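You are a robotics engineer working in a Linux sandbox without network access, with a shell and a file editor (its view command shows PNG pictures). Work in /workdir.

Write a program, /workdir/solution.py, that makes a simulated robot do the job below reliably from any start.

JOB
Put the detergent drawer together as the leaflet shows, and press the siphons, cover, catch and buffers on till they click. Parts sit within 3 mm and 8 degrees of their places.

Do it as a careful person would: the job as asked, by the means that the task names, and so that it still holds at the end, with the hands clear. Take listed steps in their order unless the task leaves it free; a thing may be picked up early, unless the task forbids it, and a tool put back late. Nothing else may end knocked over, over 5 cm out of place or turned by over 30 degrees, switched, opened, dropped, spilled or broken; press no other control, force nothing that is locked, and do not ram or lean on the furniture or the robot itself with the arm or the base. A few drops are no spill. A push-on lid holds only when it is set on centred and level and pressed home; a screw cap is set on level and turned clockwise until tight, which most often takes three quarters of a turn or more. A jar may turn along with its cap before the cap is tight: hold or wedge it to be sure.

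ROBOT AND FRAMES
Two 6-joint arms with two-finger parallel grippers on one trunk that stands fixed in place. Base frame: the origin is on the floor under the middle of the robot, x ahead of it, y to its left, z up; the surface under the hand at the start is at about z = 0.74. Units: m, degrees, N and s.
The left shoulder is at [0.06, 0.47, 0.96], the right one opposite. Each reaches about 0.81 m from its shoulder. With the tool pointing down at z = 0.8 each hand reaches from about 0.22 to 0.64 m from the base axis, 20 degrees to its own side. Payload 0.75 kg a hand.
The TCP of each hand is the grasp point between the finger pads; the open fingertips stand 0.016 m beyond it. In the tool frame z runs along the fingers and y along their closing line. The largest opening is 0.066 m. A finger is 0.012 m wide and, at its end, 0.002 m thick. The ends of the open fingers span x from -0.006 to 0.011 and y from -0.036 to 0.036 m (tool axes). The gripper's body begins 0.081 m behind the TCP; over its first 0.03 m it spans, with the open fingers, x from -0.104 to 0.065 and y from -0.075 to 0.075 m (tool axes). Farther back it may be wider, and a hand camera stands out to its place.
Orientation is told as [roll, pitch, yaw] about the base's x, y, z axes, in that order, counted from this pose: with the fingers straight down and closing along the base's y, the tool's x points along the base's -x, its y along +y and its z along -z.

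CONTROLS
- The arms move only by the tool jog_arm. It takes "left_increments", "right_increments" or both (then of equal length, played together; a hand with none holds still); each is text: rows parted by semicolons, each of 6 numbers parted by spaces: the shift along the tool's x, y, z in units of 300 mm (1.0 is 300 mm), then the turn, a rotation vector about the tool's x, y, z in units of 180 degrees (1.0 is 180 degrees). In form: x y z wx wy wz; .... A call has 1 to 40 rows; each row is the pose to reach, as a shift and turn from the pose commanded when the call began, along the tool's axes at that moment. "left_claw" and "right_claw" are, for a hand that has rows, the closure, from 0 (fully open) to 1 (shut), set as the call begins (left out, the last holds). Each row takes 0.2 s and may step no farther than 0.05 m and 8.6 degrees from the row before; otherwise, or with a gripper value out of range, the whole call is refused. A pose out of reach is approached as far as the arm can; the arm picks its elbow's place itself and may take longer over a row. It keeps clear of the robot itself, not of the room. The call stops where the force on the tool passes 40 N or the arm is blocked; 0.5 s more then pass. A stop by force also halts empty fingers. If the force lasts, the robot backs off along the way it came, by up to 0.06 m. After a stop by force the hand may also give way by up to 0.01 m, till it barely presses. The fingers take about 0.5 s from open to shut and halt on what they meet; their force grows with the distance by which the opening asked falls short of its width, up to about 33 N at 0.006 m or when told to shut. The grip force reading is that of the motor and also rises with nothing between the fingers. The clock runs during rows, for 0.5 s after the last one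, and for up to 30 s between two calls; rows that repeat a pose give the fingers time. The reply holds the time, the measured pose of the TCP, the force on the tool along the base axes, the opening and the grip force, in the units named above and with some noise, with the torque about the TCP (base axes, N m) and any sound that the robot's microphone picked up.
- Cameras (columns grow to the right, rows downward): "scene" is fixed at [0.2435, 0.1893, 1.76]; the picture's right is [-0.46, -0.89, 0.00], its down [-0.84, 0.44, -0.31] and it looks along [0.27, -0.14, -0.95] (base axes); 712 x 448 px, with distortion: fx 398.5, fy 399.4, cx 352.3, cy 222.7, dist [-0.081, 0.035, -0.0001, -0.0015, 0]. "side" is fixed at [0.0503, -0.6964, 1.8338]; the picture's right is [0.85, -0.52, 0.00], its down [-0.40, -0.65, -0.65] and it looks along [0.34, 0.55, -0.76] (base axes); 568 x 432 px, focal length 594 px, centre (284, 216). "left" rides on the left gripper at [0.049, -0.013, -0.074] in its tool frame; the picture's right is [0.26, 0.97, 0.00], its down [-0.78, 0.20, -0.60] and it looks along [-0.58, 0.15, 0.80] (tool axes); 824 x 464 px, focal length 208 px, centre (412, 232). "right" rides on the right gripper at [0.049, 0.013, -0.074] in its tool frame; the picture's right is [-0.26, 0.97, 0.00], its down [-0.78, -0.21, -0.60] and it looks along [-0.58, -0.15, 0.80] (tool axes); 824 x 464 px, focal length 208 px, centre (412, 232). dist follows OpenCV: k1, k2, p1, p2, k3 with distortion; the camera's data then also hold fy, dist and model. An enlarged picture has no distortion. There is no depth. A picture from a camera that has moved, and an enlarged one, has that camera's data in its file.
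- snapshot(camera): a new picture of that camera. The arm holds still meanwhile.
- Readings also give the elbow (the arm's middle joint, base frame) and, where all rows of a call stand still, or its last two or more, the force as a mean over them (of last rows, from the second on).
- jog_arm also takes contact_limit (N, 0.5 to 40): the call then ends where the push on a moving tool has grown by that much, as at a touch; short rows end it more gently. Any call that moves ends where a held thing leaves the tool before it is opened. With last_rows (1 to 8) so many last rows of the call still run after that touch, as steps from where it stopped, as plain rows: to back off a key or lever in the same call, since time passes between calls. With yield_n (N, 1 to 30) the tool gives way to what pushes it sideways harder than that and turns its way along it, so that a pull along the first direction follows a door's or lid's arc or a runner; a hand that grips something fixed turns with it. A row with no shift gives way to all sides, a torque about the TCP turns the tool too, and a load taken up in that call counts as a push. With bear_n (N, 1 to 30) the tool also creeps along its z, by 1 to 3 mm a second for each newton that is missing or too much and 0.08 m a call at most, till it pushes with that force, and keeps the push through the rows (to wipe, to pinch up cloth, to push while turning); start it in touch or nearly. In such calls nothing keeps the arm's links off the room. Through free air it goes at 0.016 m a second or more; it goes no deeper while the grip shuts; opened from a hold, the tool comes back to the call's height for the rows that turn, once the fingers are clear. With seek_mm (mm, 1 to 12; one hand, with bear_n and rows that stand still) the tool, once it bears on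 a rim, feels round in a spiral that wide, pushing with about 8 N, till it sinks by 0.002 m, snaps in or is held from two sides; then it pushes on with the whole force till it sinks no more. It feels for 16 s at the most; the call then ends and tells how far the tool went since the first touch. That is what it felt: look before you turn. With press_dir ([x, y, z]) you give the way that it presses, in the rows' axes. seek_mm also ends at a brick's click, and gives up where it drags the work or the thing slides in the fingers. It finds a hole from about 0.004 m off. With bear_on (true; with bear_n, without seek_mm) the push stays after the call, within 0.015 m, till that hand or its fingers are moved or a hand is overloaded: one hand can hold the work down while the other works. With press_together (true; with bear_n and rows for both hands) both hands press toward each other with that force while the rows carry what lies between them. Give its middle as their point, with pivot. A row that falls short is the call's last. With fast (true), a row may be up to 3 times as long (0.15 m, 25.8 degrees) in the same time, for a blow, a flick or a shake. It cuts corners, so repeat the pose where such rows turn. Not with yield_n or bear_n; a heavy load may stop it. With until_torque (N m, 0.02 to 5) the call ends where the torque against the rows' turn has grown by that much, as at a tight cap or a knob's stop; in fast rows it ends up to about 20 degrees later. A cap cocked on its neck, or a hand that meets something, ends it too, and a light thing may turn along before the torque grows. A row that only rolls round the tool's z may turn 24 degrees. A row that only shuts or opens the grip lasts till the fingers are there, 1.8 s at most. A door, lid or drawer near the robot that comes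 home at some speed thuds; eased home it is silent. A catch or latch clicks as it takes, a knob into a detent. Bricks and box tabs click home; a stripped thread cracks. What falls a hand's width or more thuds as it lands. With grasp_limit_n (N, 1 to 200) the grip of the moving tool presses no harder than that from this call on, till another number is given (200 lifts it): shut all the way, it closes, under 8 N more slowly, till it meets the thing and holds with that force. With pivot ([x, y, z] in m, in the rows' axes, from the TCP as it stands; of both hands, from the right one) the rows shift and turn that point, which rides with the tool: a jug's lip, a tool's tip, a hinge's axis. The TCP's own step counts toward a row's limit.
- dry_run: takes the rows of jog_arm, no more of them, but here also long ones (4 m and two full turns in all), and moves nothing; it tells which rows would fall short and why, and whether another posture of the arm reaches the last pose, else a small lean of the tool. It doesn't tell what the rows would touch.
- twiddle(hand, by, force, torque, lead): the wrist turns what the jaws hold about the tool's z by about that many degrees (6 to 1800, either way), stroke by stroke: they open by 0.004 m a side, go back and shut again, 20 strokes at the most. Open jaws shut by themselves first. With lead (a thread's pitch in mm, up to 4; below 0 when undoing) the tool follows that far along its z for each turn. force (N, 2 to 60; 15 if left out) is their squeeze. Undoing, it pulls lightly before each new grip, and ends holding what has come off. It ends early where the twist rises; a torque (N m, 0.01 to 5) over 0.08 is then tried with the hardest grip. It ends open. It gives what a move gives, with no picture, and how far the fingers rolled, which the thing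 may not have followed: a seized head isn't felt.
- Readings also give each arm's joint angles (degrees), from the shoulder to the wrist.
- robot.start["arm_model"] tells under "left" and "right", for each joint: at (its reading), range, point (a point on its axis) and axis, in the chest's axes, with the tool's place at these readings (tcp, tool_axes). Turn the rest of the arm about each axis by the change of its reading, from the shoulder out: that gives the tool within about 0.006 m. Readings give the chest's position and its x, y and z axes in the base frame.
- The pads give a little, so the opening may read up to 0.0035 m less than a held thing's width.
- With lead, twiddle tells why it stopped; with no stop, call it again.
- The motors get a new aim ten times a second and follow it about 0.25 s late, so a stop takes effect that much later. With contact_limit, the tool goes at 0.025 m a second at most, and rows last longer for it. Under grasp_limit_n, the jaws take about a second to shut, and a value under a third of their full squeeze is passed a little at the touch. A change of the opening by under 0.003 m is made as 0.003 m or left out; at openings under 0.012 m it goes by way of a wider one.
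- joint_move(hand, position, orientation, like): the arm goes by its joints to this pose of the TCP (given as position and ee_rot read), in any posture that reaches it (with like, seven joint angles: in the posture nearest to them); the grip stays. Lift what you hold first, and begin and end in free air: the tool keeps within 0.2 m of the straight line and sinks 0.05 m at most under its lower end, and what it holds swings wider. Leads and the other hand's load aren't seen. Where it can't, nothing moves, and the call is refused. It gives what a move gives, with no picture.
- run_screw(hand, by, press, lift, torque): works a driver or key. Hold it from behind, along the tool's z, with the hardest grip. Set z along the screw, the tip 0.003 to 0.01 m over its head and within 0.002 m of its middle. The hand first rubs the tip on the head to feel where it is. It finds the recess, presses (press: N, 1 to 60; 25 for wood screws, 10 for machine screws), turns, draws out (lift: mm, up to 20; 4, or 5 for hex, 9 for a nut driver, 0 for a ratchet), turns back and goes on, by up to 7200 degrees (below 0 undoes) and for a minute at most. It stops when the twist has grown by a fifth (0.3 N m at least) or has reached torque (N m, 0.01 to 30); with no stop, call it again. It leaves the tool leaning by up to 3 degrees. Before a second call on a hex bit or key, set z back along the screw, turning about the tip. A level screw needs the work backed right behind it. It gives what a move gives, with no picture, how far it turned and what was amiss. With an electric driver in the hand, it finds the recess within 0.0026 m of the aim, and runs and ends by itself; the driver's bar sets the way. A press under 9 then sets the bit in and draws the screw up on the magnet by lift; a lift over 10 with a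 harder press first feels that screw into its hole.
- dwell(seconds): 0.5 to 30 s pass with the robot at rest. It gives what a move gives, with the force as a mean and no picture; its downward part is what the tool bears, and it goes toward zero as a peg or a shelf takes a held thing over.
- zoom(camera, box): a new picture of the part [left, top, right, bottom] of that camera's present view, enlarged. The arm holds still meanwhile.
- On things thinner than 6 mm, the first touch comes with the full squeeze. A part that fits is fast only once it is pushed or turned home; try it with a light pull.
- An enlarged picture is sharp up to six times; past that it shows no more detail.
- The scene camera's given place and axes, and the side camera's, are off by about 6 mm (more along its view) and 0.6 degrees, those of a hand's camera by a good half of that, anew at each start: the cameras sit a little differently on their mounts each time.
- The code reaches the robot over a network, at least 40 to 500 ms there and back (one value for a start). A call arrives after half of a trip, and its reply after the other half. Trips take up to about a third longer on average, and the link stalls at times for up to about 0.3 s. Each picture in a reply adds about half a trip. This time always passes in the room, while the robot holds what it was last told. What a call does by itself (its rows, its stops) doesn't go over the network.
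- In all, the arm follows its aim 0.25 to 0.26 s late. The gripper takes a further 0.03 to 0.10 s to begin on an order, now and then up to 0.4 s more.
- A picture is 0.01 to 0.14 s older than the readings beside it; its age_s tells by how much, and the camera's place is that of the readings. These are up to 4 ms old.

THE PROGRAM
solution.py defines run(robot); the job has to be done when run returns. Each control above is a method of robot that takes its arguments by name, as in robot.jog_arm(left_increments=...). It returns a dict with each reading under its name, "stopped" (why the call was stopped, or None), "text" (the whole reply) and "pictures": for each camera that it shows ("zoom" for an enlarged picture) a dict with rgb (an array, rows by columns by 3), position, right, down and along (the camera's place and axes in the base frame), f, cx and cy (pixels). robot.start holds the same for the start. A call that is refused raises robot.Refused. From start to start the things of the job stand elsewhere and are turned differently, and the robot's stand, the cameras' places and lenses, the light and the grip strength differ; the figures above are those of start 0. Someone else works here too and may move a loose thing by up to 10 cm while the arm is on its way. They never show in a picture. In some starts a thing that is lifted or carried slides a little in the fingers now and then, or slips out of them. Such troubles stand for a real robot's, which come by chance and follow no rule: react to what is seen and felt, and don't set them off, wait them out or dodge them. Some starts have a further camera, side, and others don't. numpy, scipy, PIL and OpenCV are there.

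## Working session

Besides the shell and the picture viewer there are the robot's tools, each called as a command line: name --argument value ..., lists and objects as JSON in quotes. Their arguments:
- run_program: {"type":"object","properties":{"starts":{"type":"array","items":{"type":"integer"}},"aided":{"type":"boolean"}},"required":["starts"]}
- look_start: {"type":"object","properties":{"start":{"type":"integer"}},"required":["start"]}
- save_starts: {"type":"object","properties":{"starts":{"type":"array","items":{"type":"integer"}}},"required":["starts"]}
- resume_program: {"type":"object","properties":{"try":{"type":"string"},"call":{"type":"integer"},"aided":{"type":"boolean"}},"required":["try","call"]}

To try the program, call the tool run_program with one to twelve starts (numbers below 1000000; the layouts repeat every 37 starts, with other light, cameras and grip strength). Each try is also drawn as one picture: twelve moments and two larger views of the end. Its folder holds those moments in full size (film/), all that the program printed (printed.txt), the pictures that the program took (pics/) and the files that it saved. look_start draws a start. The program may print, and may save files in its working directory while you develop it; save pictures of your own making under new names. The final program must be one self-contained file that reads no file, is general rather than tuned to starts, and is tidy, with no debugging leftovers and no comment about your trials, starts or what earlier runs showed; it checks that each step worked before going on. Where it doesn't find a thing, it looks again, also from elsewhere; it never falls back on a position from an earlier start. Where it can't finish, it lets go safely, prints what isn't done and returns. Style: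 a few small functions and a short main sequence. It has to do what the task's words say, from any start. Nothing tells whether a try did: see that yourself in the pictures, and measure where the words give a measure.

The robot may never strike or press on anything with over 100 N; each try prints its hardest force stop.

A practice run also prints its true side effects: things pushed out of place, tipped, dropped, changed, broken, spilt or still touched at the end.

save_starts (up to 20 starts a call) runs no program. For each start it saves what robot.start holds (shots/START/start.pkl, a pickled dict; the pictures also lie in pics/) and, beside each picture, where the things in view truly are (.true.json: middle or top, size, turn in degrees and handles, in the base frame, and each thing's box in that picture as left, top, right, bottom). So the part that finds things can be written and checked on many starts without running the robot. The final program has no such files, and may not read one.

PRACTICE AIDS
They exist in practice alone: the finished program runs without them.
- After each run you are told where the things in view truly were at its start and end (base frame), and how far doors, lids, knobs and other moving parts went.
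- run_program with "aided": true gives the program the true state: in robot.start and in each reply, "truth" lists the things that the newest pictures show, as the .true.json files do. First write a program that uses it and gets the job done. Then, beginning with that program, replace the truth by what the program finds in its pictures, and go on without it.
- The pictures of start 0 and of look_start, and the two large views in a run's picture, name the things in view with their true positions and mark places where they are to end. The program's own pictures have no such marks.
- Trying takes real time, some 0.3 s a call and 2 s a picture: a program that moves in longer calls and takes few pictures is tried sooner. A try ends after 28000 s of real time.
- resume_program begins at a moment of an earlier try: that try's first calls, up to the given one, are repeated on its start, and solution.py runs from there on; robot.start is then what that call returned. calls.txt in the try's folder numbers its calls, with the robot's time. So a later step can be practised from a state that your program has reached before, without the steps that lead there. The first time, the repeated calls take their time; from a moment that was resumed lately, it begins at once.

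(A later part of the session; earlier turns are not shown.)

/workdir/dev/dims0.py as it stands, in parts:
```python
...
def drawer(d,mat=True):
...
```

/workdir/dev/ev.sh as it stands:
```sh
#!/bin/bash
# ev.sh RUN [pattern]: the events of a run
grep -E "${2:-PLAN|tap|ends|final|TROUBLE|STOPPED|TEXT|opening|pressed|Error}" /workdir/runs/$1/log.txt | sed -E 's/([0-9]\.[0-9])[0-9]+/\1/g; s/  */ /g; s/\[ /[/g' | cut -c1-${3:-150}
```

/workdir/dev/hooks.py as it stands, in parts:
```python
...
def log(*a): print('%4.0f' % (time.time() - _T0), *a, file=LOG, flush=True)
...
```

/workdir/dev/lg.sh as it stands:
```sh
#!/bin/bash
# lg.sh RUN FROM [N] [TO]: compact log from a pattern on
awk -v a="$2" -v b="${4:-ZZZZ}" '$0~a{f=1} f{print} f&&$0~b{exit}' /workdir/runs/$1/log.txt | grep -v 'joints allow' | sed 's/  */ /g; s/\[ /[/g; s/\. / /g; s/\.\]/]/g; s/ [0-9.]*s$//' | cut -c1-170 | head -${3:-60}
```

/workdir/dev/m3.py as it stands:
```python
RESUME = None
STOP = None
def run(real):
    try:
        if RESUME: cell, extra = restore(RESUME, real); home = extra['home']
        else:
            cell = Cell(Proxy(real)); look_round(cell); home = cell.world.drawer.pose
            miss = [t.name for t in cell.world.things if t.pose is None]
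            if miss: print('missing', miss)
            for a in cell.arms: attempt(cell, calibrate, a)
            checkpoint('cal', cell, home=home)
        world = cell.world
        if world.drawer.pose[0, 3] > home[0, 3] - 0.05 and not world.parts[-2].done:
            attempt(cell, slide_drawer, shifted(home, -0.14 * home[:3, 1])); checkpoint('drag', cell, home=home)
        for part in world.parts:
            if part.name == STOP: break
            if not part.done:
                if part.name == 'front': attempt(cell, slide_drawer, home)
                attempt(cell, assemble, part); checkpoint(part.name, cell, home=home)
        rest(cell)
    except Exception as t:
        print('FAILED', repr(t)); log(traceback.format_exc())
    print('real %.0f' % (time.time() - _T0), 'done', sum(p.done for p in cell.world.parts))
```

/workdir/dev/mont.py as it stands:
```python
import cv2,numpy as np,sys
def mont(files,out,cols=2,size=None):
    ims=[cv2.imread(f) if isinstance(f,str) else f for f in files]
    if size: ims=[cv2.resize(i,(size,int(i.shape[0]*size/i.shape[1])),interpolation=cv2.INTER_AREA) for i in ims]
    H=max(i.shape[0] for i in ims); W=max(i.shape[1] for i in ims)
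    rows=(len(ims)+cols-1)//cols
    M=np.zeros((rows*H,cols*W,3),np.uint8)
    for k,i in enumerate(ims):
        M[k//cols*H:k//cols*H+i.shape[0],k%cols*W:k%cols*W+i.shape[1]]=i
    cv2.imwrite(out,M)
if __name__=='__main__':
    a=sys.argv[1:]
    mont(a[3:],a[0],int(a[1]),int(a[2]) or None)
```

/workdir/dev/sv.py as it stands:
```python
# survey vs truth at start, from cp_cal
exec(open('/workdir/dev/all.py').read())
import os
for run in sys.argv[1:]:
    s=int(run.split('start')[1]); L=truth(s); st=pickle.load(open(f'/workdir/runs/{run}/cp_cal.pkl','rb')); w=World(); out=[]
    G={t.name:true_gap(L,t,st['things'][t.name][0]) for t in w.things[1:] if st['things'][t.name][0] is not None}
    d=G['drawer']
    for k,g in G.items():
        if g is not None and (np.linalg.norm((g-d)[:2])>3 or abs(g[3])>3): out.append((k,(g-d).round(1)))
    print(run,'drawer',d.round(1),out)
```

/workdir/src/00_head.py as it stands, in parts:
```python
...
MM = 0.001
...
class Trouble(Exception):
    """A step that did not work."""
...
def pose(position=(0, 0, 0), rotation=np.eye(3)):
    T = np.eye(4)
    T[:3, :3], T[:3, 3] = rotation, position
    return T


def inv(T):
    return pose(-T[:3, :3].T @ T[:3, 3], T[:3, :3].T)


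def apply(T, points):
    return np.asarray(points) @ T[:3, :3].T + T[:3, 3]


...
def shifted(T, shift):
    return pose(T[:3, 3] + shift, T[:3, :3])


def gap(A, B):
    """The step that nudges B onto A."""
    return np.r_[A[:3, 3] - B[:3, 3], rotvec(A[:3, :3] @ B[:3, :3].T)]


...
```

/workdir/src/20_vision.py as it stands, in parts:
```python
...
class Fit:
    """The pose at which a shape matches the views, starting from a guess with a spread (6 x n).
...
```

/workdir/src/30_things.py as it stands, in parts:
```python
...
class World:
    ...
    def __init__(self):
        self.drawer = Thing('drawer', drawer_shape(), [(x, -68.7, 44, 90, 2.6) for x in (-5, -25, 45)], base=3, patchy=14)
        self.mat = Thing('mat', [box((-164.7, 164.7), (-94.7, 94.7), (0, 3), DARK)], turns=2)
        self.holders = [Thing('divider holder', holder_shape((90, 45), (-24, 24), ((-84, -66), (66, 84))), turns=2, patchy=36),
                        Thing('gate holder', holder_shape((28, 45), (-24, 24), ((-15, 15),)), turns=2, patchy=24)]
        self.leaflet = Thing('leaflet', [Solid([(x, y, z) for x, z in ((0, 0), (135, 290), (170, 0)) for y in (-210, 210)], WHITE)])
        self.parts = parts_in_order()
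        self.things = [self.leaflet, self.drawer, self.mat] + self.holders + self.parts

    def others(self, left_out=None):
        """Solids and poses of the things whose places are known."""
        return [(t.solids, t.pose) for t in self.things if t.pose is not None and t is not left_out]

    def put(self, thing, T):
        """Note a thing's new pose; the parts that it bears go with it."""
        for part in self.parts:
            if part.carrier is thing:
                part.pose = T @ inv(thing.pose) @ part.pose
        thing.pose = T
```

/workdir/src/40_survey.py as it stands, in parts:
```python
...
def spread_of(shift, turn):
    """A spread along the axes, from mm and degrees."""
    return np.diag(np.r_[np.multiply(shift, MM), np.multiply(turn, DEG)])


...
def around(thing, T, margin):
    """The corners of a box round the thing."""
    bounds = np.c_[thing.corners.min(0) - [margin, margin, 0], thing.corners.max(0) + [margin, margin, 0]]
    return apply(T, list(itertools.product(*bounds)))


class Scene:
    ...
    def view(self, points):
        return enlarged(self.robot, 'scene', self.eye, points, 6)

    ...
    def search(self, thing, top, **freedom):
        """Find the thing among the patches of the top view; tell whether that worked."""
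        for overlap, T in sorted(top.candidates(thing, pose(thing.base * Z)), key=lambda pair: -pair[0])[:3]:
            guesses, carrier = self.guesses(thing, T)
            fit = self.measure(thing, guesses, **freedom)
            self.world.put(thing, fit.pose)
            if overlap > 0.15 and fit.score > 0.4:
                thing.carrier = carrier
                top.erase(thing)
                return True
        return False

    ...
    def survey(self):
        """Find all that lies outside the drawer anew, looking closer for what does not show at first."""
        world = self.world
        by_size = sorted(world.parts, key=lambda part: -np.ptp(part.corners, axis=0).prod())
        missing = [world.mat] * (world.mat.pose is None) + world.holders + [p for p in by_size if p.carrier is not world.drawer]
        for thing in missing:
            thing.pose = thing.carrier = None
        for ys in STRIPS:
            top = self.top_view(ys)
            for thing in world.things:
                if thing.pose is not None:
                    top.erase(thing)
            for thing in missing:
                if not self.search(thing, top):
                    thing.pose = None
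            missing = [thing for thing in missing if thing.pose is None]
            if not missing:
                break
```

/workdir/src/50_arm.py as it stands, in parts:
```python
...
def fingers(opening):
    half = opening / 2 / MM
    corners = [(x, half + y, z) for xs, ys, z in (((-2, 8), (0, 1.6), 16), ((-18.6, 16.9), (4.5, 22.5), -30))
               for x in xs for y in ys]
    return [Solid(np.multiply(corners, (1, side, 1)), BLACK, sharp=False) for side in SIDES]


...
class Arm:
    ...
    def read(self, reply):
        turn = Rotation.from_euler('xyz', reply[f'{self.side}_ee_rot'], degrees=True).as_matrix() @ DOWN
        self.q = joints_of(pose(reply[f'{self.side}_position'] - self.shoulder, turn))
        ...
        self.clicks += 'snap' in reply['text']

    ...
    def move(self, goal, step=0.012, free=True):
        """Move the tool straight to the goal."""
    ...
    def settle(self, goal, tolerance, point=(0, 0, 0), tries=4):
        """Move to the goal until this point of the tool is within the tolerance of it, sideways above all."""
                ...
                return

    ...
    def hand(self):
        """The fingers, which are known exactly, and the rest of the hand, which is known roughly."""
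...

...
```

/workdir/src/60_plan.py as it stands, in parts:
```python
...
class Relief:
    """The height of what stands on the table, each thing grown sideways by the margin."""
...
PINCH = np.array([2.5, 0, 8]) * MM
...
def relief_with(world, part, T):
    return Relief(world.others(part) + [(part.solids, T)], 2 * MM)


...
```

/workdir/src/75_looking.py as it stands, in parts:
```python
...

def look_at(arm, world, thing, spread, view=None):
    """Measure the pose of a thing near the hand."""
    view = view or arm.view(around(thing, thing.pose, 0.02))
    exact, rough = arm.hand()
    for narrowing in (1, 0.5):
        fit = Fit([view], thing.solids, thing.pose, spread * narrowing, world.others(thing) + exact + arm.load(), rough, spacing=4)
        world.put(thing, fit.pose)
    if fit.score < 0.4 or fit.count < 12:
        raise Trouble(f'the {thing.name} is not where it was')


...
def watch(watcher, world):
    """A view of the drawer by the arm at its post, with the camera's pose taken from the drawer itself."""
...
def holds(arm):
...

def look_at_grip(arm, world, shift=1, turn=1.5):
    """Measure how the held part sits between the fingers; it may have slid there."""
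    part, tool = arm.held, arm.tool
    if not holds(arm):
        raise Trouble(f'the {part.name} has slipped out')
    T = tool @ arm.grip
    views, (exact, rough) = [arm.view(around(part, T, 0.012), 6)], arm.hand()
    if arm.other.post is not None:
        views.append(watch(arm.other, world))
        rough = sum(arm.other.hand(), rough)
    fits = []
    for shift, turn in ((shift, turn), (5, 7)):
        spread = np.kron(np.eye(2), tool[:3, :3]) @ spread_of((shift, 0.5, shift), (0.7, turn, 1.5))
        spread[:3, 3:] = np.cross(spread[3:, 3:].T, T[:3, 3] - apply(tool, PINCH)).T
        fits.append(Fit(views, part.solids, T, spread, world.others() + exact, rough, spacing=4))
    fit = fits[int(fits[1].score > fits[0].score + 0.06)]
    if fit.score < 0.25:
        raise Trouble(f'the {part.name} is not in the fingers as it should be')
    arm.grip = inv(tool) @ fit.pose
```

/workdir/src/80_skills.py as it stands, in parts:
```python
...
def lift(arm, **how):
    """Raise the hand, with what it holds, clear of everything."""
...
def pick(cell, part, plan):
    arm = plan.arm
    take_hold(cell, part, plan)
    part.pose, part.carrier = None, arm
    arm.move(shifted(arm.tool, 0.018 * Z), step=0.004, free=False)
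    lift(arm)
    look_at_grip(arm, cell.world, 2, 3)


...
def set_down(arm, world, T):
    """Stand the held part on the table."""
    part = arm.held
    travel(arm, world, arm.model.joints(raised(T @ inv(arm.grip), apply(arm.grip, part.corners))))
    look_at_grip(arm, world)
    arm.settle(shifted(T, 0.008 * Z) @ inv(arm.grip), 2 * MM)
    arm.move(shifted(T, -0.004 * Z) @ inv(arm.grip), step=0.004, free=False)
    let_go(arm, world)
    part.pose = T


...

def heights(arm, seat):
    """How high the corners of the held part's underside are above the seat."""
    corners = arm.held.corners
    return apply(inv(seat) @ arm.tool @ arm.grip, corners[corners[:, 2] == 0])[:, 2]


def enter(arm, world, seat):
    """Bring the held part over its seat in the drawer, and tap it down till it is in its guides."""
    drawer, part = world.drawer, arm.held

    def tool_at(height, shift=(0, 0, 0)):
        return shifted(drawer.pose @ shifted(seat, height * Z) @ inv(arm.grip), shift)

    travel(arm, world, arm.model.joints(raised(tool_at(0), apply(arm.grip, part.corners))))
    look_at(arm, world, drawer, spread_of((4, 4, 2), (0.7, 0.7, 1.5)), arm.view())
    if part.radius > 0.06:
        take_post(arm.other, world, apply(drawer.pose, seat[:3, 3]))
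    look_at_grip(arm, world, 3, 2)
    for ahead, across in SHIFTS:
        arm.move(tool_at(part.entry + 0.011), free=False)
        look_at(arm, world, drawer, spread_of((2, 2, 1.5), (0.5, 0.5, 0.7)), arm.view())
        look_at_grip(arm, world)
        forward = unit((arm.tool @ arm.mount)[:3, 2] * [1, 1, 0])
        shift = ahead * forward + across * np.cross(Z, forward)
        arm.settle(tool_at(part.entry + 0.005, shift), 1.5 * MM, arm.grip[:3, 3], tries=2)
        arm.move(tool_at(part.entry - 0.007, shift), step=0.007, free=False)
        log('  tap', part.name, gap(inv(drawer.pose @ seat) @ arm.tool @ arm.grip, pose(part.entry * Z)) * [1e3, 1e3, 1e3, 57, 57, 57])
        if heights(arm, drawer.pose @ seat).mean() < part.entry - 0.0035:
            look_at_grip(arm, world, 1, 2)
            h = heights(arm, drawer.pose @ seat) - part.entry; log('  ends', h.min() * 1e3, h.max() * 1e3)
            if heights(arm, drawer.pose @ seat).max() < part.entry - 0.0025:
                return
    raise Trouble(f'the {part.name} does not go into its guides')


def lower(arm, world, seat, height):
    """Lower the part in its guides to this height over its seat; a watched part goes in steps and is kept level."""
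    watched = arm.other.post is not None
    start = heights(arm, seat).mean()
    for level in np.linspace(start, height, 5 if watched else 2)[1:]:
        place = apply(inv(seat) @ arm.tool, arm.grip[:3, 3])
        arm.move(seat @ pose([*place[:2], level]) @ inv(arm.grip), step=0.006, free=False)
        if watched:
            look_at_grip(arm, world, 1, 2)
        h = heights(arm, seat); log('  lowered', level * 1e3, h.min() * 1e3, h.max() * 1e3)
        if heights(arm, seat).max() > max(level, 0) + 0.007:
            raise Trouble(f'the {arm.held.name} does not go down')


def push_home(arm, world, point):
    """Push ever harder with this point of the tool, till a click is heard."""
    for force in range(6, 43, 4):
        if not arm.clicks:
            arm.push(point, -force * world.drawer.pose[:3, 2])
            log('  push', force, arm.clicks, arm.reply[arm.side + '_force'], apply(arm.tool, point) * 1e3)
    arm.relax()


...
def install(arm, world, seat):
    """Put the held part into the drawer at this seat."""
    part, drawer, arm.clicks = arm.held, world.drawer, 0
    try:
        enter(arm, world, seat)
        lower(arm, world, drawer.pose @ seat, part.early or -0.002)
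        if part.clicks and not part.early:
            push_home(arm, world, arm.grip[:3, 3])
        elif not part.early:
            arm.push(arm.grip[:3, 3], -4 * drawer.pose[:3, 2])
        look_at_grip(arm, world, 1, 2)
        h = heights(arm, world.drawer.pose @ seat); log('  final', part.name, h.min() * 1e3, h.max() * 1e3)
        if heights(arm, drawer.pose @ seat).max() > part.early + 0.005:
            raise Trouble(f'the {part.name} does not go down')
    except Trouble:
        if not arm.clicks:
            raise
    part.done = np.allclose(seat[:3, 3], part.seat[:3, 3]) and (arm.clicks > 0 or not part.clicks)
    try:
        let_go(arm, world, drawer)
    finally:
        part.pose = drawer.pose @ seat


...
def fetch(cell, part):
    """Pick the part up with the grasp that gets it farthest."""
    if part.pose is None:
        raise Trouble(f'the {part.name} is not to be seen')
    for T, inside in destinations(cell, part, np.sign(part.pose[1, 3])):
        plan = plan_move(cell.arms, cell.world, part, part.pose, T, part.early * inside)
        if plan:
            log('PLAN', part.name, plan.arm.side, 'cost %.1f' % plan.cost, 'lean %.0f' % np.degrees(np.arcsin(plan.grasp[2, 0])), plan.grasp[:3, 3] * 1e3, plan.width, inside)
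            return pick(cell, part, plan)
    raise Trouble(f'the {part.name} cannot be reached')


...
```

```bash
cd /workdir && dev/lg.sh 030_start9 "PLAN catch" 70 "CHECKPOINT" | grep -E "look_at|tap|ends|lowered|final|push|open" | cut -c1-140; python3 dev/mont.py /tmp/a.png 3 520 runs/030_start9/f268_0.jpg runs/030_start9/f270_0.jpg runs/030_start9/f274_0.jpg runs/030_start9/f278_0.jpg runs/030_start9/f280_0.jpg runs/030_start9/f282_0.jpg
```

```text
 852 fit 268 look_at catch s0.64 n96 [0.3 -1.2 0.6] [0 -0.1 0.3]
 852 fit 269 look_at catch s0.63 n96 [-0 0 0] [-0 -0 0]
 856 opening 27.0 of 28.0
 861 fit 270 look_at_grip catch s0.58 n136 [-0.7 -0.2 -1.1] [3.1 3.3 -0.3]
 861 fit 271 look_at_grip catch s0.58 n136 [-0.7 -0.2 -1.2] [3.1 3.3 -0.2]
 870 fit 272 look_at drawer s0.69 n159 [-0.4 -0 0 ] [-0.1 0.1 -0.1]
 871 fit 273 look_at drawer s0.71 n161 [0 0 -0] [-0 -0 -0]
 872 fit 274 look_at_grip catch s0.59 n143 [0.1 -0.1 0.2] [0.1 -1 -0.5]
 872 fit 275 look_at_grip catch s0.59 n143 [0.1 -0.1 0.2] [0.1 -1 -0.5]
 874 fit 276 look_at drawer s0.69 n139 [-0.1 0.2 -0.2] [0.1 0.1 0 ]
 874 fit 277 look_at drawer s0.69 n144 [0 0 -0] [-0 0 -0]
 876 fit 278 look_at_grip catch s0.55 n132 [-0 -0 0.1] [-0.1 -0.1 -0.2]
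 877 fit 279 look_at_grip catch s0.54 n131 [-0 -0.1 0.1] [-0.1 -0.2 -0.2]
 880 tap catch [-0.89 0.13 -6.67 0.25 0.24 -0.04]
 881 fit 280 look_at_grip catch s0.45 n107 [0 0 -0.3] [-0.3 0.2 0.1]
 881 fit 281 look_at_grip catch s0.44 n105 [0 -0 -0.1] [-0.3 0.1 -0 ]
 881 ends -6.950573864816449 -6.920879538065462
 884 lowered -2.0 -0.6799190760835687 -0.5868656212240874
 886 push 6 0 [-1.7, 0.0, 8.4] [414 -98.01 777.39]
 889 push 10 0 [1.1, 2.4, 13.0] [413.8 -98.19 777.18]
 891 push 14 0 [3.5, 5.5, 17.6] [413.56 -98.36 776.76]
 893 push 18 1 [5.2, 7.4, 22.7] [413.94 -99.92 775.08]
 895 fit 282 look_at_grip catch s0.50 n122 [-0.4 -0.7 1.1] [-1.8 0.3 0.1]
 896 fit 283 look_at_grip catch s0.50 n123 [-0.4 -0.7 1.1] [-1.8 0.4 0.1]
 896 final catch -1.7803209414470533 0.22949893540296415
```

View /tmp/a.png

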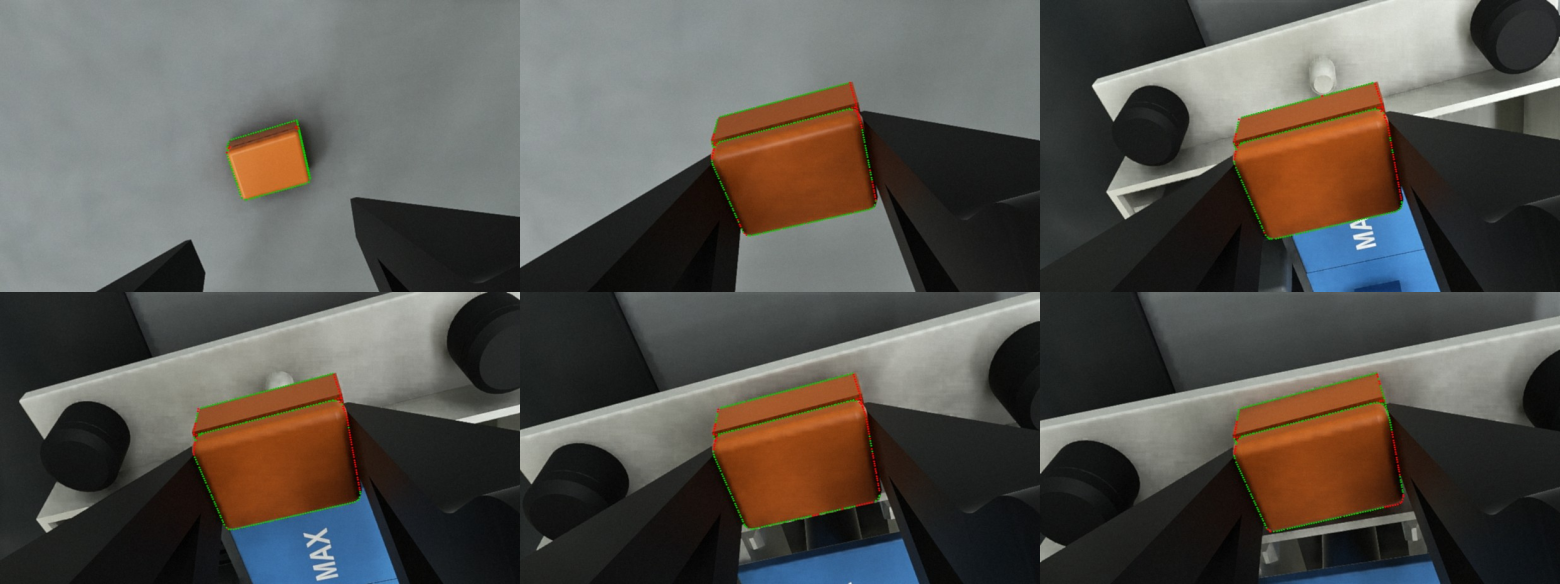

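```bash
cd /workdir && python3 - <<'E'
def sub(p, a, b):
    p='/workdir/'+p; s=open(p).read(); assert s.count(a)==1, (p,a); open(p,'w').write(s.replace(a,b))
sub('src/30_things.py', "for x in (-5, -25, 45)]", "for x in (-5, -25, -45, 45, -65)]")
sub('src/30_things.py', '''    def put(self, thing, T):''', '''    def supposing(self, thing, T):
        """Solids and poses of the other things, if this one were at T with the parts that it bears."""
        return [(t.solids, T @ inv(thing.pose) @ t.pose if t.carrier is thing else t.pose)
                for t in self.things if t.pose is not None and t is not thing]

    def put(self, thing, T):''')
sub('src/60_plan.py', "Relief(world.others(part) + [(part.solids, T)], 2 * MM)", "Relief(world.supposing(part, T) + [(part.solids, T)], 2 * MM)")
sub('src/40_survey.py', '''        fits = []
        for guess in guesses:
            self.world.put(thing, guess)
            fits.append(Fit([view], thing.solids, guess, spread, self.world.others(thing), spacing=4))
''', '''        fits = [Fit([view], thing.solids, guess, spread, self.world.supposing(thing, guess), spacing=4) for guess in guesses]
''')
sub('src/40_survey.py', '''            self.world.put(thing, fit.pose)
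            if overlap > 0.15 and fit.score > 0.4:
''', '''            if overlap > 0.15 and fit.score > 0.4:
                self.world.put(thing, fit.pose)
''')
sub('src/40_survey.py', '''                if not self.search(thing, top):
                    thing.pose = None
''', '''                self.search(thing, top)
''')
s=open('src/75_looking.py').read()
s=s[:s.index('def look_at_grip')]+'''def look_at_grip(arm, world, slides):
    """Measure how the held part sits between the fingers. slides are the (mm, degrees) that it may have moved there."""
    part, tool = arm.held, arm.tool
    if not holds(arm):
        raise Trouble(f'the {part.name} has slipped out')
    T = tool @ arm.grip
    views, (exact, rough) = [arm.view(around(part, T, 0.012), 6)], arm.hand()
    if arm.other.post is not None:
        views.append(watch(arm.other, world))
        rough = sum(arm.other.hand(), rough)
    best = None
    for shift, turn in slides:
        sideways = 0.25 * min(shift, 2)
        spread = np.kron(np.eye(2), tool[:3, :3]) @ spread_of((shift, sideways, shift), (1.5 * sideways, turn, 3 * sideways))
        spread[:3, 3:] = np.cross(spread[3:, 3:].T, T[:3, 3] - apply(tool, PINCH)).T
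        fit = Fit(views, part.solids, T, spread, world.others() + exact, rough, spacing=4)
        if best is None or fit.score > best.score + 0.06:
            best = fit
    if best.score < 0.25:
        raise Trouble(f'the {part.name} is not in the fingers as it should be')
    arm.grip = inv(tool) @ best.pose


def look_at_work(arm, world, slides):
    """Measure both the drawer and the part that the hand holds over it or in it."""
    look_at(arm, world, world.drawer, spread_of((2, 2, 1.5), (0.5, 0.5, 0.7)), arm.view())
    look_at_grip(arm, world, slides)
'''
s=s.replace('''def look_at(arm''','''CARRIED, HOVERING, GUIDED = ((3, 3), (6, 8)), ((1, 1.5), (5, 7)), ((0.7, 2),)


def look_at(arm''',1)
open('src/75_looking.py','w').write(s)
sub('src/80_skills.py', "    lift(arm)\n    look_at_grip(arm, cell.world, 2, 3)\n", "    lift(arm)\n")
sub('src/80_skills.py', "    look_at_grip(arm, world)\n    arm.settle(shifted(T, 0.008", "    if not part.base:\n        look_at_grip(arm, world, CARRIED)\n    arm.settle(shifted(T, 0.008")
sub('src/80_skills.py', "look_at_grip(arm, world, 3, 2)", "look_at_grip(arm, world, CARRIED)")
sub('src/80_skills.py', '''        look_at(arm, world, drawer, spread_of((2, 2, 1.5), (0.5, 0.5, 0.7)), arm.view())
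        look_at_grip(arm, world)
''', '''        look_at_work(arm, world, HOVERING)
''')
sub('src/80_skills.py', '''        if heights(arm, drawer.pose @ seat).mean() < part.entry - 0.0035:
            look_at_grip(arm, world, 1, 2)
            h = heights(arm, drawer.pose @ seat) - part.entry; log('  ends', h.min() * 1e3, h.max() * 1e3)
            if heights(arm, drawer.pose @ seat).max() < part.entry - 0.0025:
''', '''        if heights(arm, world, seat).mean() < part.entry - 0.003:
            look_at_work(arm, world, HOVERING)
            h = heights(arm, world, seat) - part.entry; log('  ends', h.min() * 1e3, h.max() * 1e3)
            if heights(arm, world, seat).max() < part.entry - 0.0025:
''')
sub('src/80_skills.py', '''def heights(arm, seat):
    """How high the corners of the held part's underside are above the seat."""
    corners = arm.held.corners
    return apply(inv(seat) @ arm.tool''', '''def heights(arm, world, seat):
    """How high the corners of the held part's underside are above its seat in the drawer."""
    corners = arm.held.corners
    return apply(inv(world.drawer.pose @ seat) @ arm.tool''')
s=open('src/80_skills.py').read()
a=s.index('def lower('); b=s.index('def push_home')
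s=s[:a]+'''def lower(arm, world, seat, height):
    """Lower the part in its guides, in steps and kept level, to this height over its seat."""
    start = heights(arm, world, seat).mean()
    for level in np.linspace(start, height, int(abs(start - height) / 0.013) + 2)[1:]:
        place = apply(inv(world.drawer.pose @ seat) @ arm.tool, arm.grip[:3, 3])
        arm.move(world.drawer.pose @ seat @ pose([*place[:2], level]) @ inv(arm.grip), step=0.006, free=False)
        if arm.other.post is not None:
            look_at_work(arm, world, GUIDED)
        h = heights(arm, world, seat); log('  lowered', level * 1e3, h.min() * 1e3, h.max() * 1e3, place * 1e3)
        if heights(arm, world, seat).max() > max(level, 0) + 0.007:
            raise Trouble(f'the {arm.held.name} does not go down')


'''+s[b:]
open('src/80_skills.py','w').write(s)
sub('src/80_skills.py', '''        lower(arm, world, drawer.pose @ seat, part.early or -0.002)
''', '''        lower(arm, world, seat, part.early or -0.002)
''')
sub('src/80_skills.py', '''        look_at_grip(arm, world, 1, 2)
        h = heights(arm, world.drawer.pose @ seat); log('  final', part.name, h.min() * 1e3, h.max() * 1e3)
        if heights(arm, drawer.pose @ seat).max() > part.early + 0.005:
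''', '''        look_at_work(arm, world, GUIDED)
        h = heights(arm, world, seat); log('  final', part.name, h.min() * 1e3, h.max() * 1e3); log('  rel', gap(inv(drawer.pose @ seat) @ arm.tool @ arm.grip, np.eye(4)) * [1e3, 1e3, 1e3, 57, 57, 57])
        if heights(arm, world, seat).max() > part.early + 0.004:
''')
sub('src/80_skills.py', '''    for force in range(6, 43, 4):''', '''    T0 = arm.tool
    for force in range(6, 43, 4):''')
sub('src/80_skills.py', "apply(arm.tool, point) * 1e3)", "gap(arm.tool, T0) * [1e3, 1e3, 1e3, 57, 57, 57])")
sub('src/80_skills.py', "log('PLAN', part.name,", "log('PLAN', part.name.replace(' ', '_'),")
E
cat > dev/sum.sh <<'E'
#!/bin/bash
# sum.sh RUNS...: one line per part
for r in "$@"; do echo -n "== $r"; /workdir/dev/ev.sh $r "PLAN|tap|final|TROUBLE|STOPPED|TEXT|Error|push" 130 | awk '/PLAN/{printf " | %s %s%s:", substr($3,1,1) substr($3,index($3,"_")+1,3),substr($4,1,1),$8; next} /tap/{printf "t"; next} /final/{printf " %s/%s",$(NF-1),$NF; next} /push/{if($4==1)printf " @%s",$3; next} /heard: snap/{next} {sub(/\[. File.*/,""); printf " <<%s>>",$0}'; echo; done
E
cat > dev/odd.py <<'E'
import sys,re,numpy as np
for r in sys.argv[1:]:
    print('==',r); last=None
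    for l in open(f'/workdir/runs/{r}/log.txt'):
        if ' fit ' in l and 'look_at' in l:
            m=re.findall(r'\[([^\]]*)\]',l); a=np.array(m[0].split(),float); b=np.array(m[1].split(),float); s=float(re.search(r' s(\d\.\d+)',l).group(1))
            n=int(l.split()[2])
            if np.linalg.norm(a)>4.5 or np.linalg.norm(b)>5 or s<(0.33 if 'grip' in l else 0.47):
                if last!=n-1: print(re.sub(r'\s+',' ',l)[:-6].replace('look_at',''))
                last=n
E
chmod +x dev/sum.sh; dev/build.sh dev/m3.py
```

```text
1566 solution.py
```

run_program --starts '[11,12,13,14,15,16,17,18]'

```text
start 11: the program ran to its end; ended at 461 s after 300 calls; force stops 0; side effects: none; picture: runs/031_start11/film.png
truly, at the start (base frame, m): long divider middle [0.512, 0.286, 0.768], turned -1.0 degrees; long divider middle [0.511, 0.238, 0.768], turned -1.0 degrees; liquid gate middle [0.612, -0.205, 0.776], turned -99.0 degrees; prewash baffle middle [0.66, -0.212, 0.776], turned -99.0 degrees; powder sieve middle [0.646, -0.337, 0.771], turned -96.0 degrees; drawer front middle [0.58, 0.377, 0.77], turned -115.0 degrees; blue siphon middle [0.54, -0.2, 0.76], turned -73.0 degrees; pink siphon middle [0.524, -0.267, 0.76], turned -123.0 degrees; softener cover middle [0.57, -0.35, 0.749], turned -106.0 degrees; rubber buffer middle [0.348, -0.13, 0.748], turned -110.0 degrees; rubber buffer middle [0.447, -0.269, 0.748], turned -101.0 degrees; release catch middle [0.416, -0.164, 0.749], turned -71.0 degrees; gate holder middle [0.636, -0.209, 0.748], turned -99.0 degrees; detergent drawer middle [0.55, 0.018, 0.773], turned -90.0 degrees; divider holder middle [0.511, 0.265, 0.748], turned -91.0 degrees
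truly, at the end (base frame, m): long divider middle [0.389, 0.023, 0.768], turned -88.0 degrees; long divider middle [0.434, 0.024, 0.769], turned 92.0 degrees; liquid gate middle [0.359, 0.003, 0.806], turned 2.0 degrees; prewash baffle middle [0.66, -0.212, 0.776], turned -99.0 degrees; powder sieve middle [0.646, -0.337, 0.771], turned -96.0 degrees; drawer front middle [0.58, 0.377, 0.77], turned -115.0 degrees; blue siphon middle [0.54, -0.2, 0.76], turned -73.0 degrees; pink siphon middle [0.524, -0.267, 0.76], turned -123.0 degrees; softener cover middle [0.57, -0.35, 0.749], turned -106.0 degrees; rubber buffer middle [0.411, -0.299, 0.748], turned -134.0 degrees; rubber buffer middle [0.447, -0.269, 0.748], turned -101.0 degrees; release catch middle [0.416, -0.164, 0.749], turned -71.0 degrees
Trouble: the right arm stopped: stopped in row 24 (right hand): the held thing left the tool; the commanded pose is now the measured one.
Trouble: the green gate is not where it was.
Trouble: the green gate is not where it was.
Trouble: the green gate is not where it was.
Trouble: the green gate is not to be seen.
FAILED Trouble('the green gate is not to be seen')
real 599 done 2

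start 12: the program ran to its end; ended at 941 s after 565 calls; force stops 0; side effects: none; picture: runs/031_start12/film.png
truly, at the start (base frame, m): long divider middle [0.45, 0.3, 0.768], turned 2.0 degrees; long divider middle [0.452, 0.252, 0.768], turned 2.0 degrees; liquid gate middle [0.636, -0.21, 0.776], turned -100.0 degrees; prewash baffle middle [0.683, -0.218, 0.776], turned -100.0 degrees; powder sieve middle [0.695, -0.308, 0.771], turned -114.0 degrees; drawer front middle [0.467, 0.404, 0.77], turned -64.0 degrees; blue siphon middle [0.557, -0.186, 0.76], turned -76.0 degrees; pink siphon middle [0.569, -0.251, 0.76], turned -83.0 degrees; softener cover middle [0.587, -0.331, 0.749], turned -110.0 degrees; rubber buffer middle [0.416, -0.049, 0.748], turned -60.0 degrees; rubber buffer middle [0.38, -0.185, 0.748], turned -118.0 degrees; release catch middle [0.495, -0.34, 0.749], turned -67.0 degrees; divider holder middle [0.451, 0.279, 0.748], turned -88.0 degrees; detergent drawer middle [0.55, 0.018, 0.773], turned -90.0 degrees
truly, at the end (base frame, m): long divider middle [0.521, 0.015, 0.77], turned -91.0 degrees; long divider middle [0.566, 0.014, 0.77], turned 89.0 degrees; liquid gate middle [0.499, -0.005, 0.778], turned -1.0 degrees; prewash baffle middle [0.588, 0.034, 0.778], turned -1.0 degrees; powder sieve middle [0.588, -0.058, 0.778], turned -91.0 degrees; drawer front middle [0.545, 0.148, 0.778], turned -91.0 degrees; blue siphon middle [0.543, -0.07, 0.768], turned -66.0 degrees; pink siphon middle [0.544, 0.076, 0.768], turned -101.0 degrees; softener cover middle [0.543, -0.052, 0.802], turned -90.0 degrees; rubber buffer middle [0.493, -0.113, 0.787], turned -14.0 degrees; rubber buffer middle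 [0.593, -0.114, 0.787], turned -62.0 degrees; release catch middle [0.543, -0.114, 0.788], turned 90.0 degrees
real 1148 done 12

start 13: the program ran to its end; ended at 900 s after 533 calls; force stops 0; side effects: none; picture: runs/031_start13/film.png
truly, at the start (base frame, m): long divider middle [0.56, 0.29, 0.768], turned 5.0 degrees; long divider middle [0.564, 0.242, 0.768], turned 5.0 degrees; liquid gate middle [0.623, -0.219, 0.776], turned -94.0 degrees; prewash baffle middle [0.67, -0.223, 0.776], turned -94.0 degrees; powder sieve middle [0.659, -0.315, 0.771], turned -56.0 degrees; drawer front middle [0.448, 0.397, 0.77], turned -58.0 degrees; blue siphon middle [0.523, -0.201, 0.76], turned -94.0 degrees; pink siphon middle [0.562, -0.275, 0.76], turned -84.0 degrees; softener cover middle [0.587, -0.35, 0.749], turned -92.0 degrees; rubber buffer middle [0.403, -0.142, 0.748], turned -66.0 degrees; rubber buffer middle [0.441, -0.22, 0.748], turned -93.0 degrees; release catch middle [0.382, -0.272, 0.749], turned -121.0 degrees; detergent drawer middle [0.55, 0.018, 0.773], turned -90.0 degrees; divider holder middle [0.562, 0.269, 0.748], turned -85.0 degrees
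truly, at the end (base frame, m): long divider middle [0.517, 0.013, 0.77], turned -92.0 degrees; long divider middle [0.562, 0.011, 0.77], turned 88.0 degrees; liquid gate middle [0.495, -0.006, 0.778], turned -2.0 degrees; prewash baffle middle [0.585, 0.03, 0.778], turned -2.0 degrees; powder sieve middle [0.582, -0.062, 0.778], turned -92.0 degrees; drawer front middle [0.544, 0.145, 0.778], turned -92.0 degrees; blue siphon middle [0.537, -0.072, 0.768], turned -75.0 degrees; pink siphon middle [0.542, 0.074, 0.768], turned -103.0 degrees; softener cover middle [0.537, -0.054, 0.802], turned -92.0 degrees; rubber buffer middle [0.585, -0.117, 0.787], turned -26.0 degrees; rubber buffer middle [0.485, -0.114, 0.787], turned -40.0 degrees; release catch middle [0.535, -0.116, 0.788], turned -91.0 degrees
real 1098 done 12

start 14: the program ran to its end; ended at 844 s after 589 calls; force stops 0; side effects: none; picture: runs/031_start14/film.png
truly, at the start (base frame, m): long divider middle [0.553, 0.193, 0.768], turned 7.0 degrees; long divider middle [0.559, 0.145, 0.768], turned 7.0 degrees; liquid gate middle [0.693, -0.309, 0.776], turned -83.0 degrees; prewash baffle middle [0.741, -0.303, 0.776], turned -83.0 degrees; powder sieve middle [0.695, -0.423, 0.771], turned -73.0 degrees; drawer front middle [0.629, 0.279, 0.77], turned -98.0 degrees; blue siphon middle [0.613, -0.279, 0.76], turned -66.0 degrees; pink siphon middle [0.418, -0.215, 0.76], turned -112.0 degrees; softener cover middle [0.582, -0.449, 0.749], turned -82.0 degrees; rubber buffer middle [0.474, -0.295, 0.748], turned -118.0 degrees; rubber buffer middle [0.427, -0.278, 0.748], turned -65.0 degrees; release catch middle [0.487, -0.426, 0.749], turned -112.0 degrees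; detergent drawer middle [0.55, -0.082, 0.773], turned -90.0 degrees; divider holder middle [0.556, 0.172, 0.748], turned -83.0 degrees
truly, at the end (base frame, m): long divider middle [0.523, -0.077, 0.77], turned -89.0 degrees; long divider middle [0.567, -0.078, 0.77], turned 90.0 degrees; liquid gate middle [0.501, -0.098, 0.778], turned 1.0 degrees; prewash baffle middle [0.59, -0.057, 0.778], turned 2.0 degrees; powder sieve middle [0.591, -0.149, 0.778], turned -90.0 degrees; drawer front middle [0.544, 0.055, 0.778], turned -90.0 degrees; blue siphon middle [0.546, -0.161, 0.768], turned -40.0 degrees; pink siphon middle [0.545, -0.015, 0.768], turned -101.0 degrees; softener cover middle [0.545, -0.143, 0.802], turned -90.0 degrees; rubber buffer middle [0.596, -0.205, 0.787], turned -43.0 degrees; rubber buffer middle [0.496, -0.206, 0.787], turned -4.0 degrees; release catch middle [0.546, -0.205, 0.788], turned -89.0 degrees
Trouble: the near divider cannot be reached.
real 1119 done 12

start 15: the program ran to its end; ended at 734 s after 526 calls; force stops 0; side effects: none; picture: runs/031_start15/film.png
truly, at the start (base frame, m): long divider middle [0.6, 0.267, 0.768], turned -2.0 degrees; long divider middle [0.598, 0.219, 0.768], turned -2.0 degrees; liquid gate middle [0.623, -0.194, 0.776], turned -88.0 degrees; prewash baffle middle [0.671, -0.192, 0.776], turned -88.0 degrees; powder sieve middle [0.667, -0.277, 0.771], turned -121.0 degrees; drawer front middle [0.536, 0.346, 0.77], turned -86.0 degrees; blue siphon middle [0.523, -0.205, 0.76], turned -98.0 degrees; pink siphon middle [0.515, -0.279, 0.76], turned -82.0 degrees; softener cover middle [0.57, -0.31, 0.749], turned -97.0 degrees; rubber buffer middle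 [0.423, -0.194, 0.748], turned -78.0 degrees; rubber buffer middle [0.38, -0.224, 0.748], turned -113.0 degrees; release catch middle [0.379, -0.166, 0.749], turned -96.0 degrees; detergent drawer middle [0.55, 0.018, 0.773], turned -90.0 degrees; divider holder middle [0.599, 0.246, 0.748], turned -92.0 degrees; gate holder middle [0.647, -0.193, 0.748], turned -88.0 degrees
truly, at the end (base frame, m): long divider middle [0.522, 0.016, 0.77], turned -91.0 degrees; long divider middle [0.567, 0.015, 0.77], turned 89.0 degrees; liquid gate middle [0.5, -0.004, 0.778], turned -1.0 degrees; prewash baffle middle [0.59, 0.034, 0.778], turned -1.0 degrees; powder sieve middle [0.588, -0.059, 0.778], turned -90.0 degrees; drawer front middle [0.547, 0.148, 0.778], turned -91.0 degrees; blue siphon middle [0.543, -0.069, 0.768], turned -91.0 degrees; pink siphon middle [0.546, 0.077, 0.768], turned 41.0 degrees; softener cover middle [0.544, -0.051, 0.802], turned -91.0 degrees; rubber buffer middle [0.493, -0.112, 0.787], turned -26.0 degrees; rubber buffer middle [0.593, -0.114, 0.787], turned -75.0 degrees; release catch middle [0.543, -0.113, 0.788], turned -91.0 degrees
real 963 done 12

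start 16: the program ran to its end; ended at 1055 s after 546 calls; force stops 0; side effects: none; picture: runs/031_start16/film.png
truly, at the start (base frame, m): long divider middle [0.569, 0.284, 0.768], turned 3.0 degrees; long divider middle [0.572, 0.236, 0.768], turned 3.0 degrees; liquid gate middle [0.626, -0.2, 0.776], turned -111.0 degrees; prewash baffle middle [0.67, -0.217, 0.776], turned -111.0 degrees; powder sieve middle [0.636, -0.339, 0.771], turned -118.0 degrees; drawer front middle [0.584, 0.378, 0.77], turned -69.0 degrees; blue siphon middle [0.568, -0.188, 0.76], turned -82.0 degrees; pink siphon middle [0.517, -0.247, 0.76], turned -65.0 degrees; softener cover middle [0.564, -0.323, 0.749], turned -88.0 degrees; rubber buffer middle [0.366, -0.071, 0.748], turned -91.0 degrees; rubber buffer middle [0.348, -0.202, 0.748], turned -117.0 degrees; release catch middle [0.355, -0.26, 0.749], turned -127.0 degrees; detergent drawer middle [0.55, 0.018, 0.773], turned -90.0 degrees; divider holder middle [0.57, 0.262, 0.748], turned -87.0 degrees; gate holder middle [0.648, -0.208, 0.748], turned -111.0 degrees; leaflet middle [0.819, 0.068, 0.873], turned -91.0 degrees
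truly, at the end (base frame, m): long divider middle [0.521, 0.016, 0.77], turned -91.0 degrees; long divider middle [0.566, 0.015, 0.77], turned 89.0 degrees; liquid gate middle [0.499, -0.003, 0.778], turned 178.0 degrees; prewash baffle middle [0.589, 0.035, 0.778], turned 0.0 degrees; powder sieve middle [0.587, -0.058, 0.778], turned -91.0 degrees; drawer front middle [0.546, 0.149, 0.778], turned -91.0 degrees; blue siphon middle [0.543, -0.068, 0.768], turned -84.0 degrees; pink siphon middle [0.545, 0.078, 0.768], turned -60.0 degrees; softener cover middle [0.543, -0.05, 0.802], turned -91.0 degrees; rubber buffer middle [0.492, -0.111, 0.787], turned -57.0 degrees; rubber buffer middle [0.592, -0.112, 0.787], turned -67.0 degrees; release catch middle [0.542, -0.112, 0.788], turned -89.0 degrees
real 1290 done 12

start 17: the program ran to its end; ended at 849 s after 542 calls; force stops 0; side effects: none; picture: runs/031_start17/film.png
truly, at the start (base frame, m): long divider middle [0.539, 0.287, 0.768], turned 9.0 degrees; long divider middle [0.546, 0.239, 0.768], turned 9.0 degrees; liquid gate middle [0.662, -0.208, 0.776], turned -73.0 degrees; prewash baffle middle [0.708, -0.194, 0.776], turned -73.0 degrees; powder sieve middle [0.696, -0.309, 0.771], turned -116.0 degrees; drawer front middle [0.64, 0.406, 0.77], turned -124.0 degrees; blue siphon middle [0.533, -0.198, 0.76], turned -112.0 degrees; pink siphon middle [0.577, -0.24, 0.76], turned -93.0 degrees; softener cover middle [0.577, -0.334, 0.749], turned -94.0 degrees; rubber buffer middle [0.375, -0.083, 0.748], turned -81.0 degrees; rubber buffer middle [0.523, -0.245, 0.748], turned -95.0 degrees; release catch middle [0.406, -0.224, 0.749], turned -127.0 degrees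; detergent drawer middle [0.55, 0.018, 0.773], turned -90.0 degrees; divider holder middle [0.542, 0.266, 0.748], turned -81.0 degrees
truly, at the end (base frame, m): long divider middle [0.517, 0.014, 0.77], turned -91.0 degrees; long divider middle [0.562, 0.013, 0.77], turned 89.0 degrees; liquid gate middle [0.495, -0.005, 0.778], turned -1.0 degrees; prewash baffle middle [0.585, 0.032, 0.778], turned -1.0 degrees; powder sieve middle [0.582, -0.06, 0.778], turned -91.0 degrees; drawer front middle [0.543, 0.147, 0.778], turned -91.0 degrees; blue siphon middle [0.538, -0.07, 0.768], turned -111.0 degrees; pink siphon middle [0.541, 0.076, 0.768], turned -112.0 degrees; softener cover middle [0.538, -0.052, 0.802], turned -92.0 degrees; rubber buffer middle [0.587, -0.115, 0.787], turned -35.0 degrees; rubber buffer middle [0.487, -0.113, 0.787], turned -27.0 degrees; release catch middle [0.537, -0.114, 0.788], turned -91.0 degrees
real 1057 done 12

start 18: the program ran to its end; ended at 809 s after 549 calls; force stops 0; side effects: none; picture: runs/031_start18/film.png
truly, at the start (base frame, m): long divider middle [0.474, 0.283, 0.768], turned 6.0 degrees; long divider middle [0.479, 0.235, 0.768], turned 6.0 degrees; liquid gate middle [0.651, -0.191, 0.776], turned -93.0 degrees; prewash baffle middle [0.699, -0.193, 0.776], turned -93.0 degrees; powder sieve middle [0.625, -0.322, 0.771], turned -88.0 degrees; drawer front middle [0.502, 0.409, 0.77], turned -55.0 degrees; blue siphon middle [0.427, -0.169, 0.76], turned -94.0 degrees; pink siphon middle [0.597, -0.195, 0.76], turned -102.0 degrees; softener cover middle [0.541, -0.34, 0.749], turned -102.0 degrees; rubber buffer middle [0.501, -0.187, 0.748], turned -71.0 degrees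; rubber buffer middle [0.357, -0.115, 0.748], turned -65.0 degrees; release catch middle [0.395, -0.291, 0.749], turned -78.0 degrees; detergent drawer middle [0.55, 0.018, 0.773], turned -90.0 degrees; divider holder middle [0.477, 0.261, 0.748], turned -84.0 degrees; gate holder middle [0.675, -0.192, 0.748], turned -93.0 degrees
truly, at the end (base frame, m): long divider middle [0.518, 0.015, 0.77], turned -92.0 degrees; long divider middle [0.563, 0.012, 0.77], turned 88.0 degrees; liquid gate middle [0.496, -0.005, 0.778], turned -2.0 degrees; prewash baffle middle [0.586, 0.032, 0.778], turned -2.0 degrees; powder sieve middle [0.582, -0.061, 0.778], turned -92.0 degrees; drawer front middle [0.546, 0.147, 0.778], turned -93.0 degrees; blue siphon middle [0.538, -0.07, 0.768], turned -97.0 degrees; pink siphon middle [0.544, 0.076, 0.768], turned -101.0 degrees; softener cover middle [0.538, -0.052, 0.802], turned -92.0 degrees; rubber buffer middle [0.486, -0.112, 0.787], turned -33.0 degrees; rubber buffer middle [0.586, -0.116, 0.787], turned -27.0 degrees; release catch middle [0.536, -0.114, 0.788], turned -90.0 degrees
Trouble: the front is not where it was.
real 1028 done 12
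```

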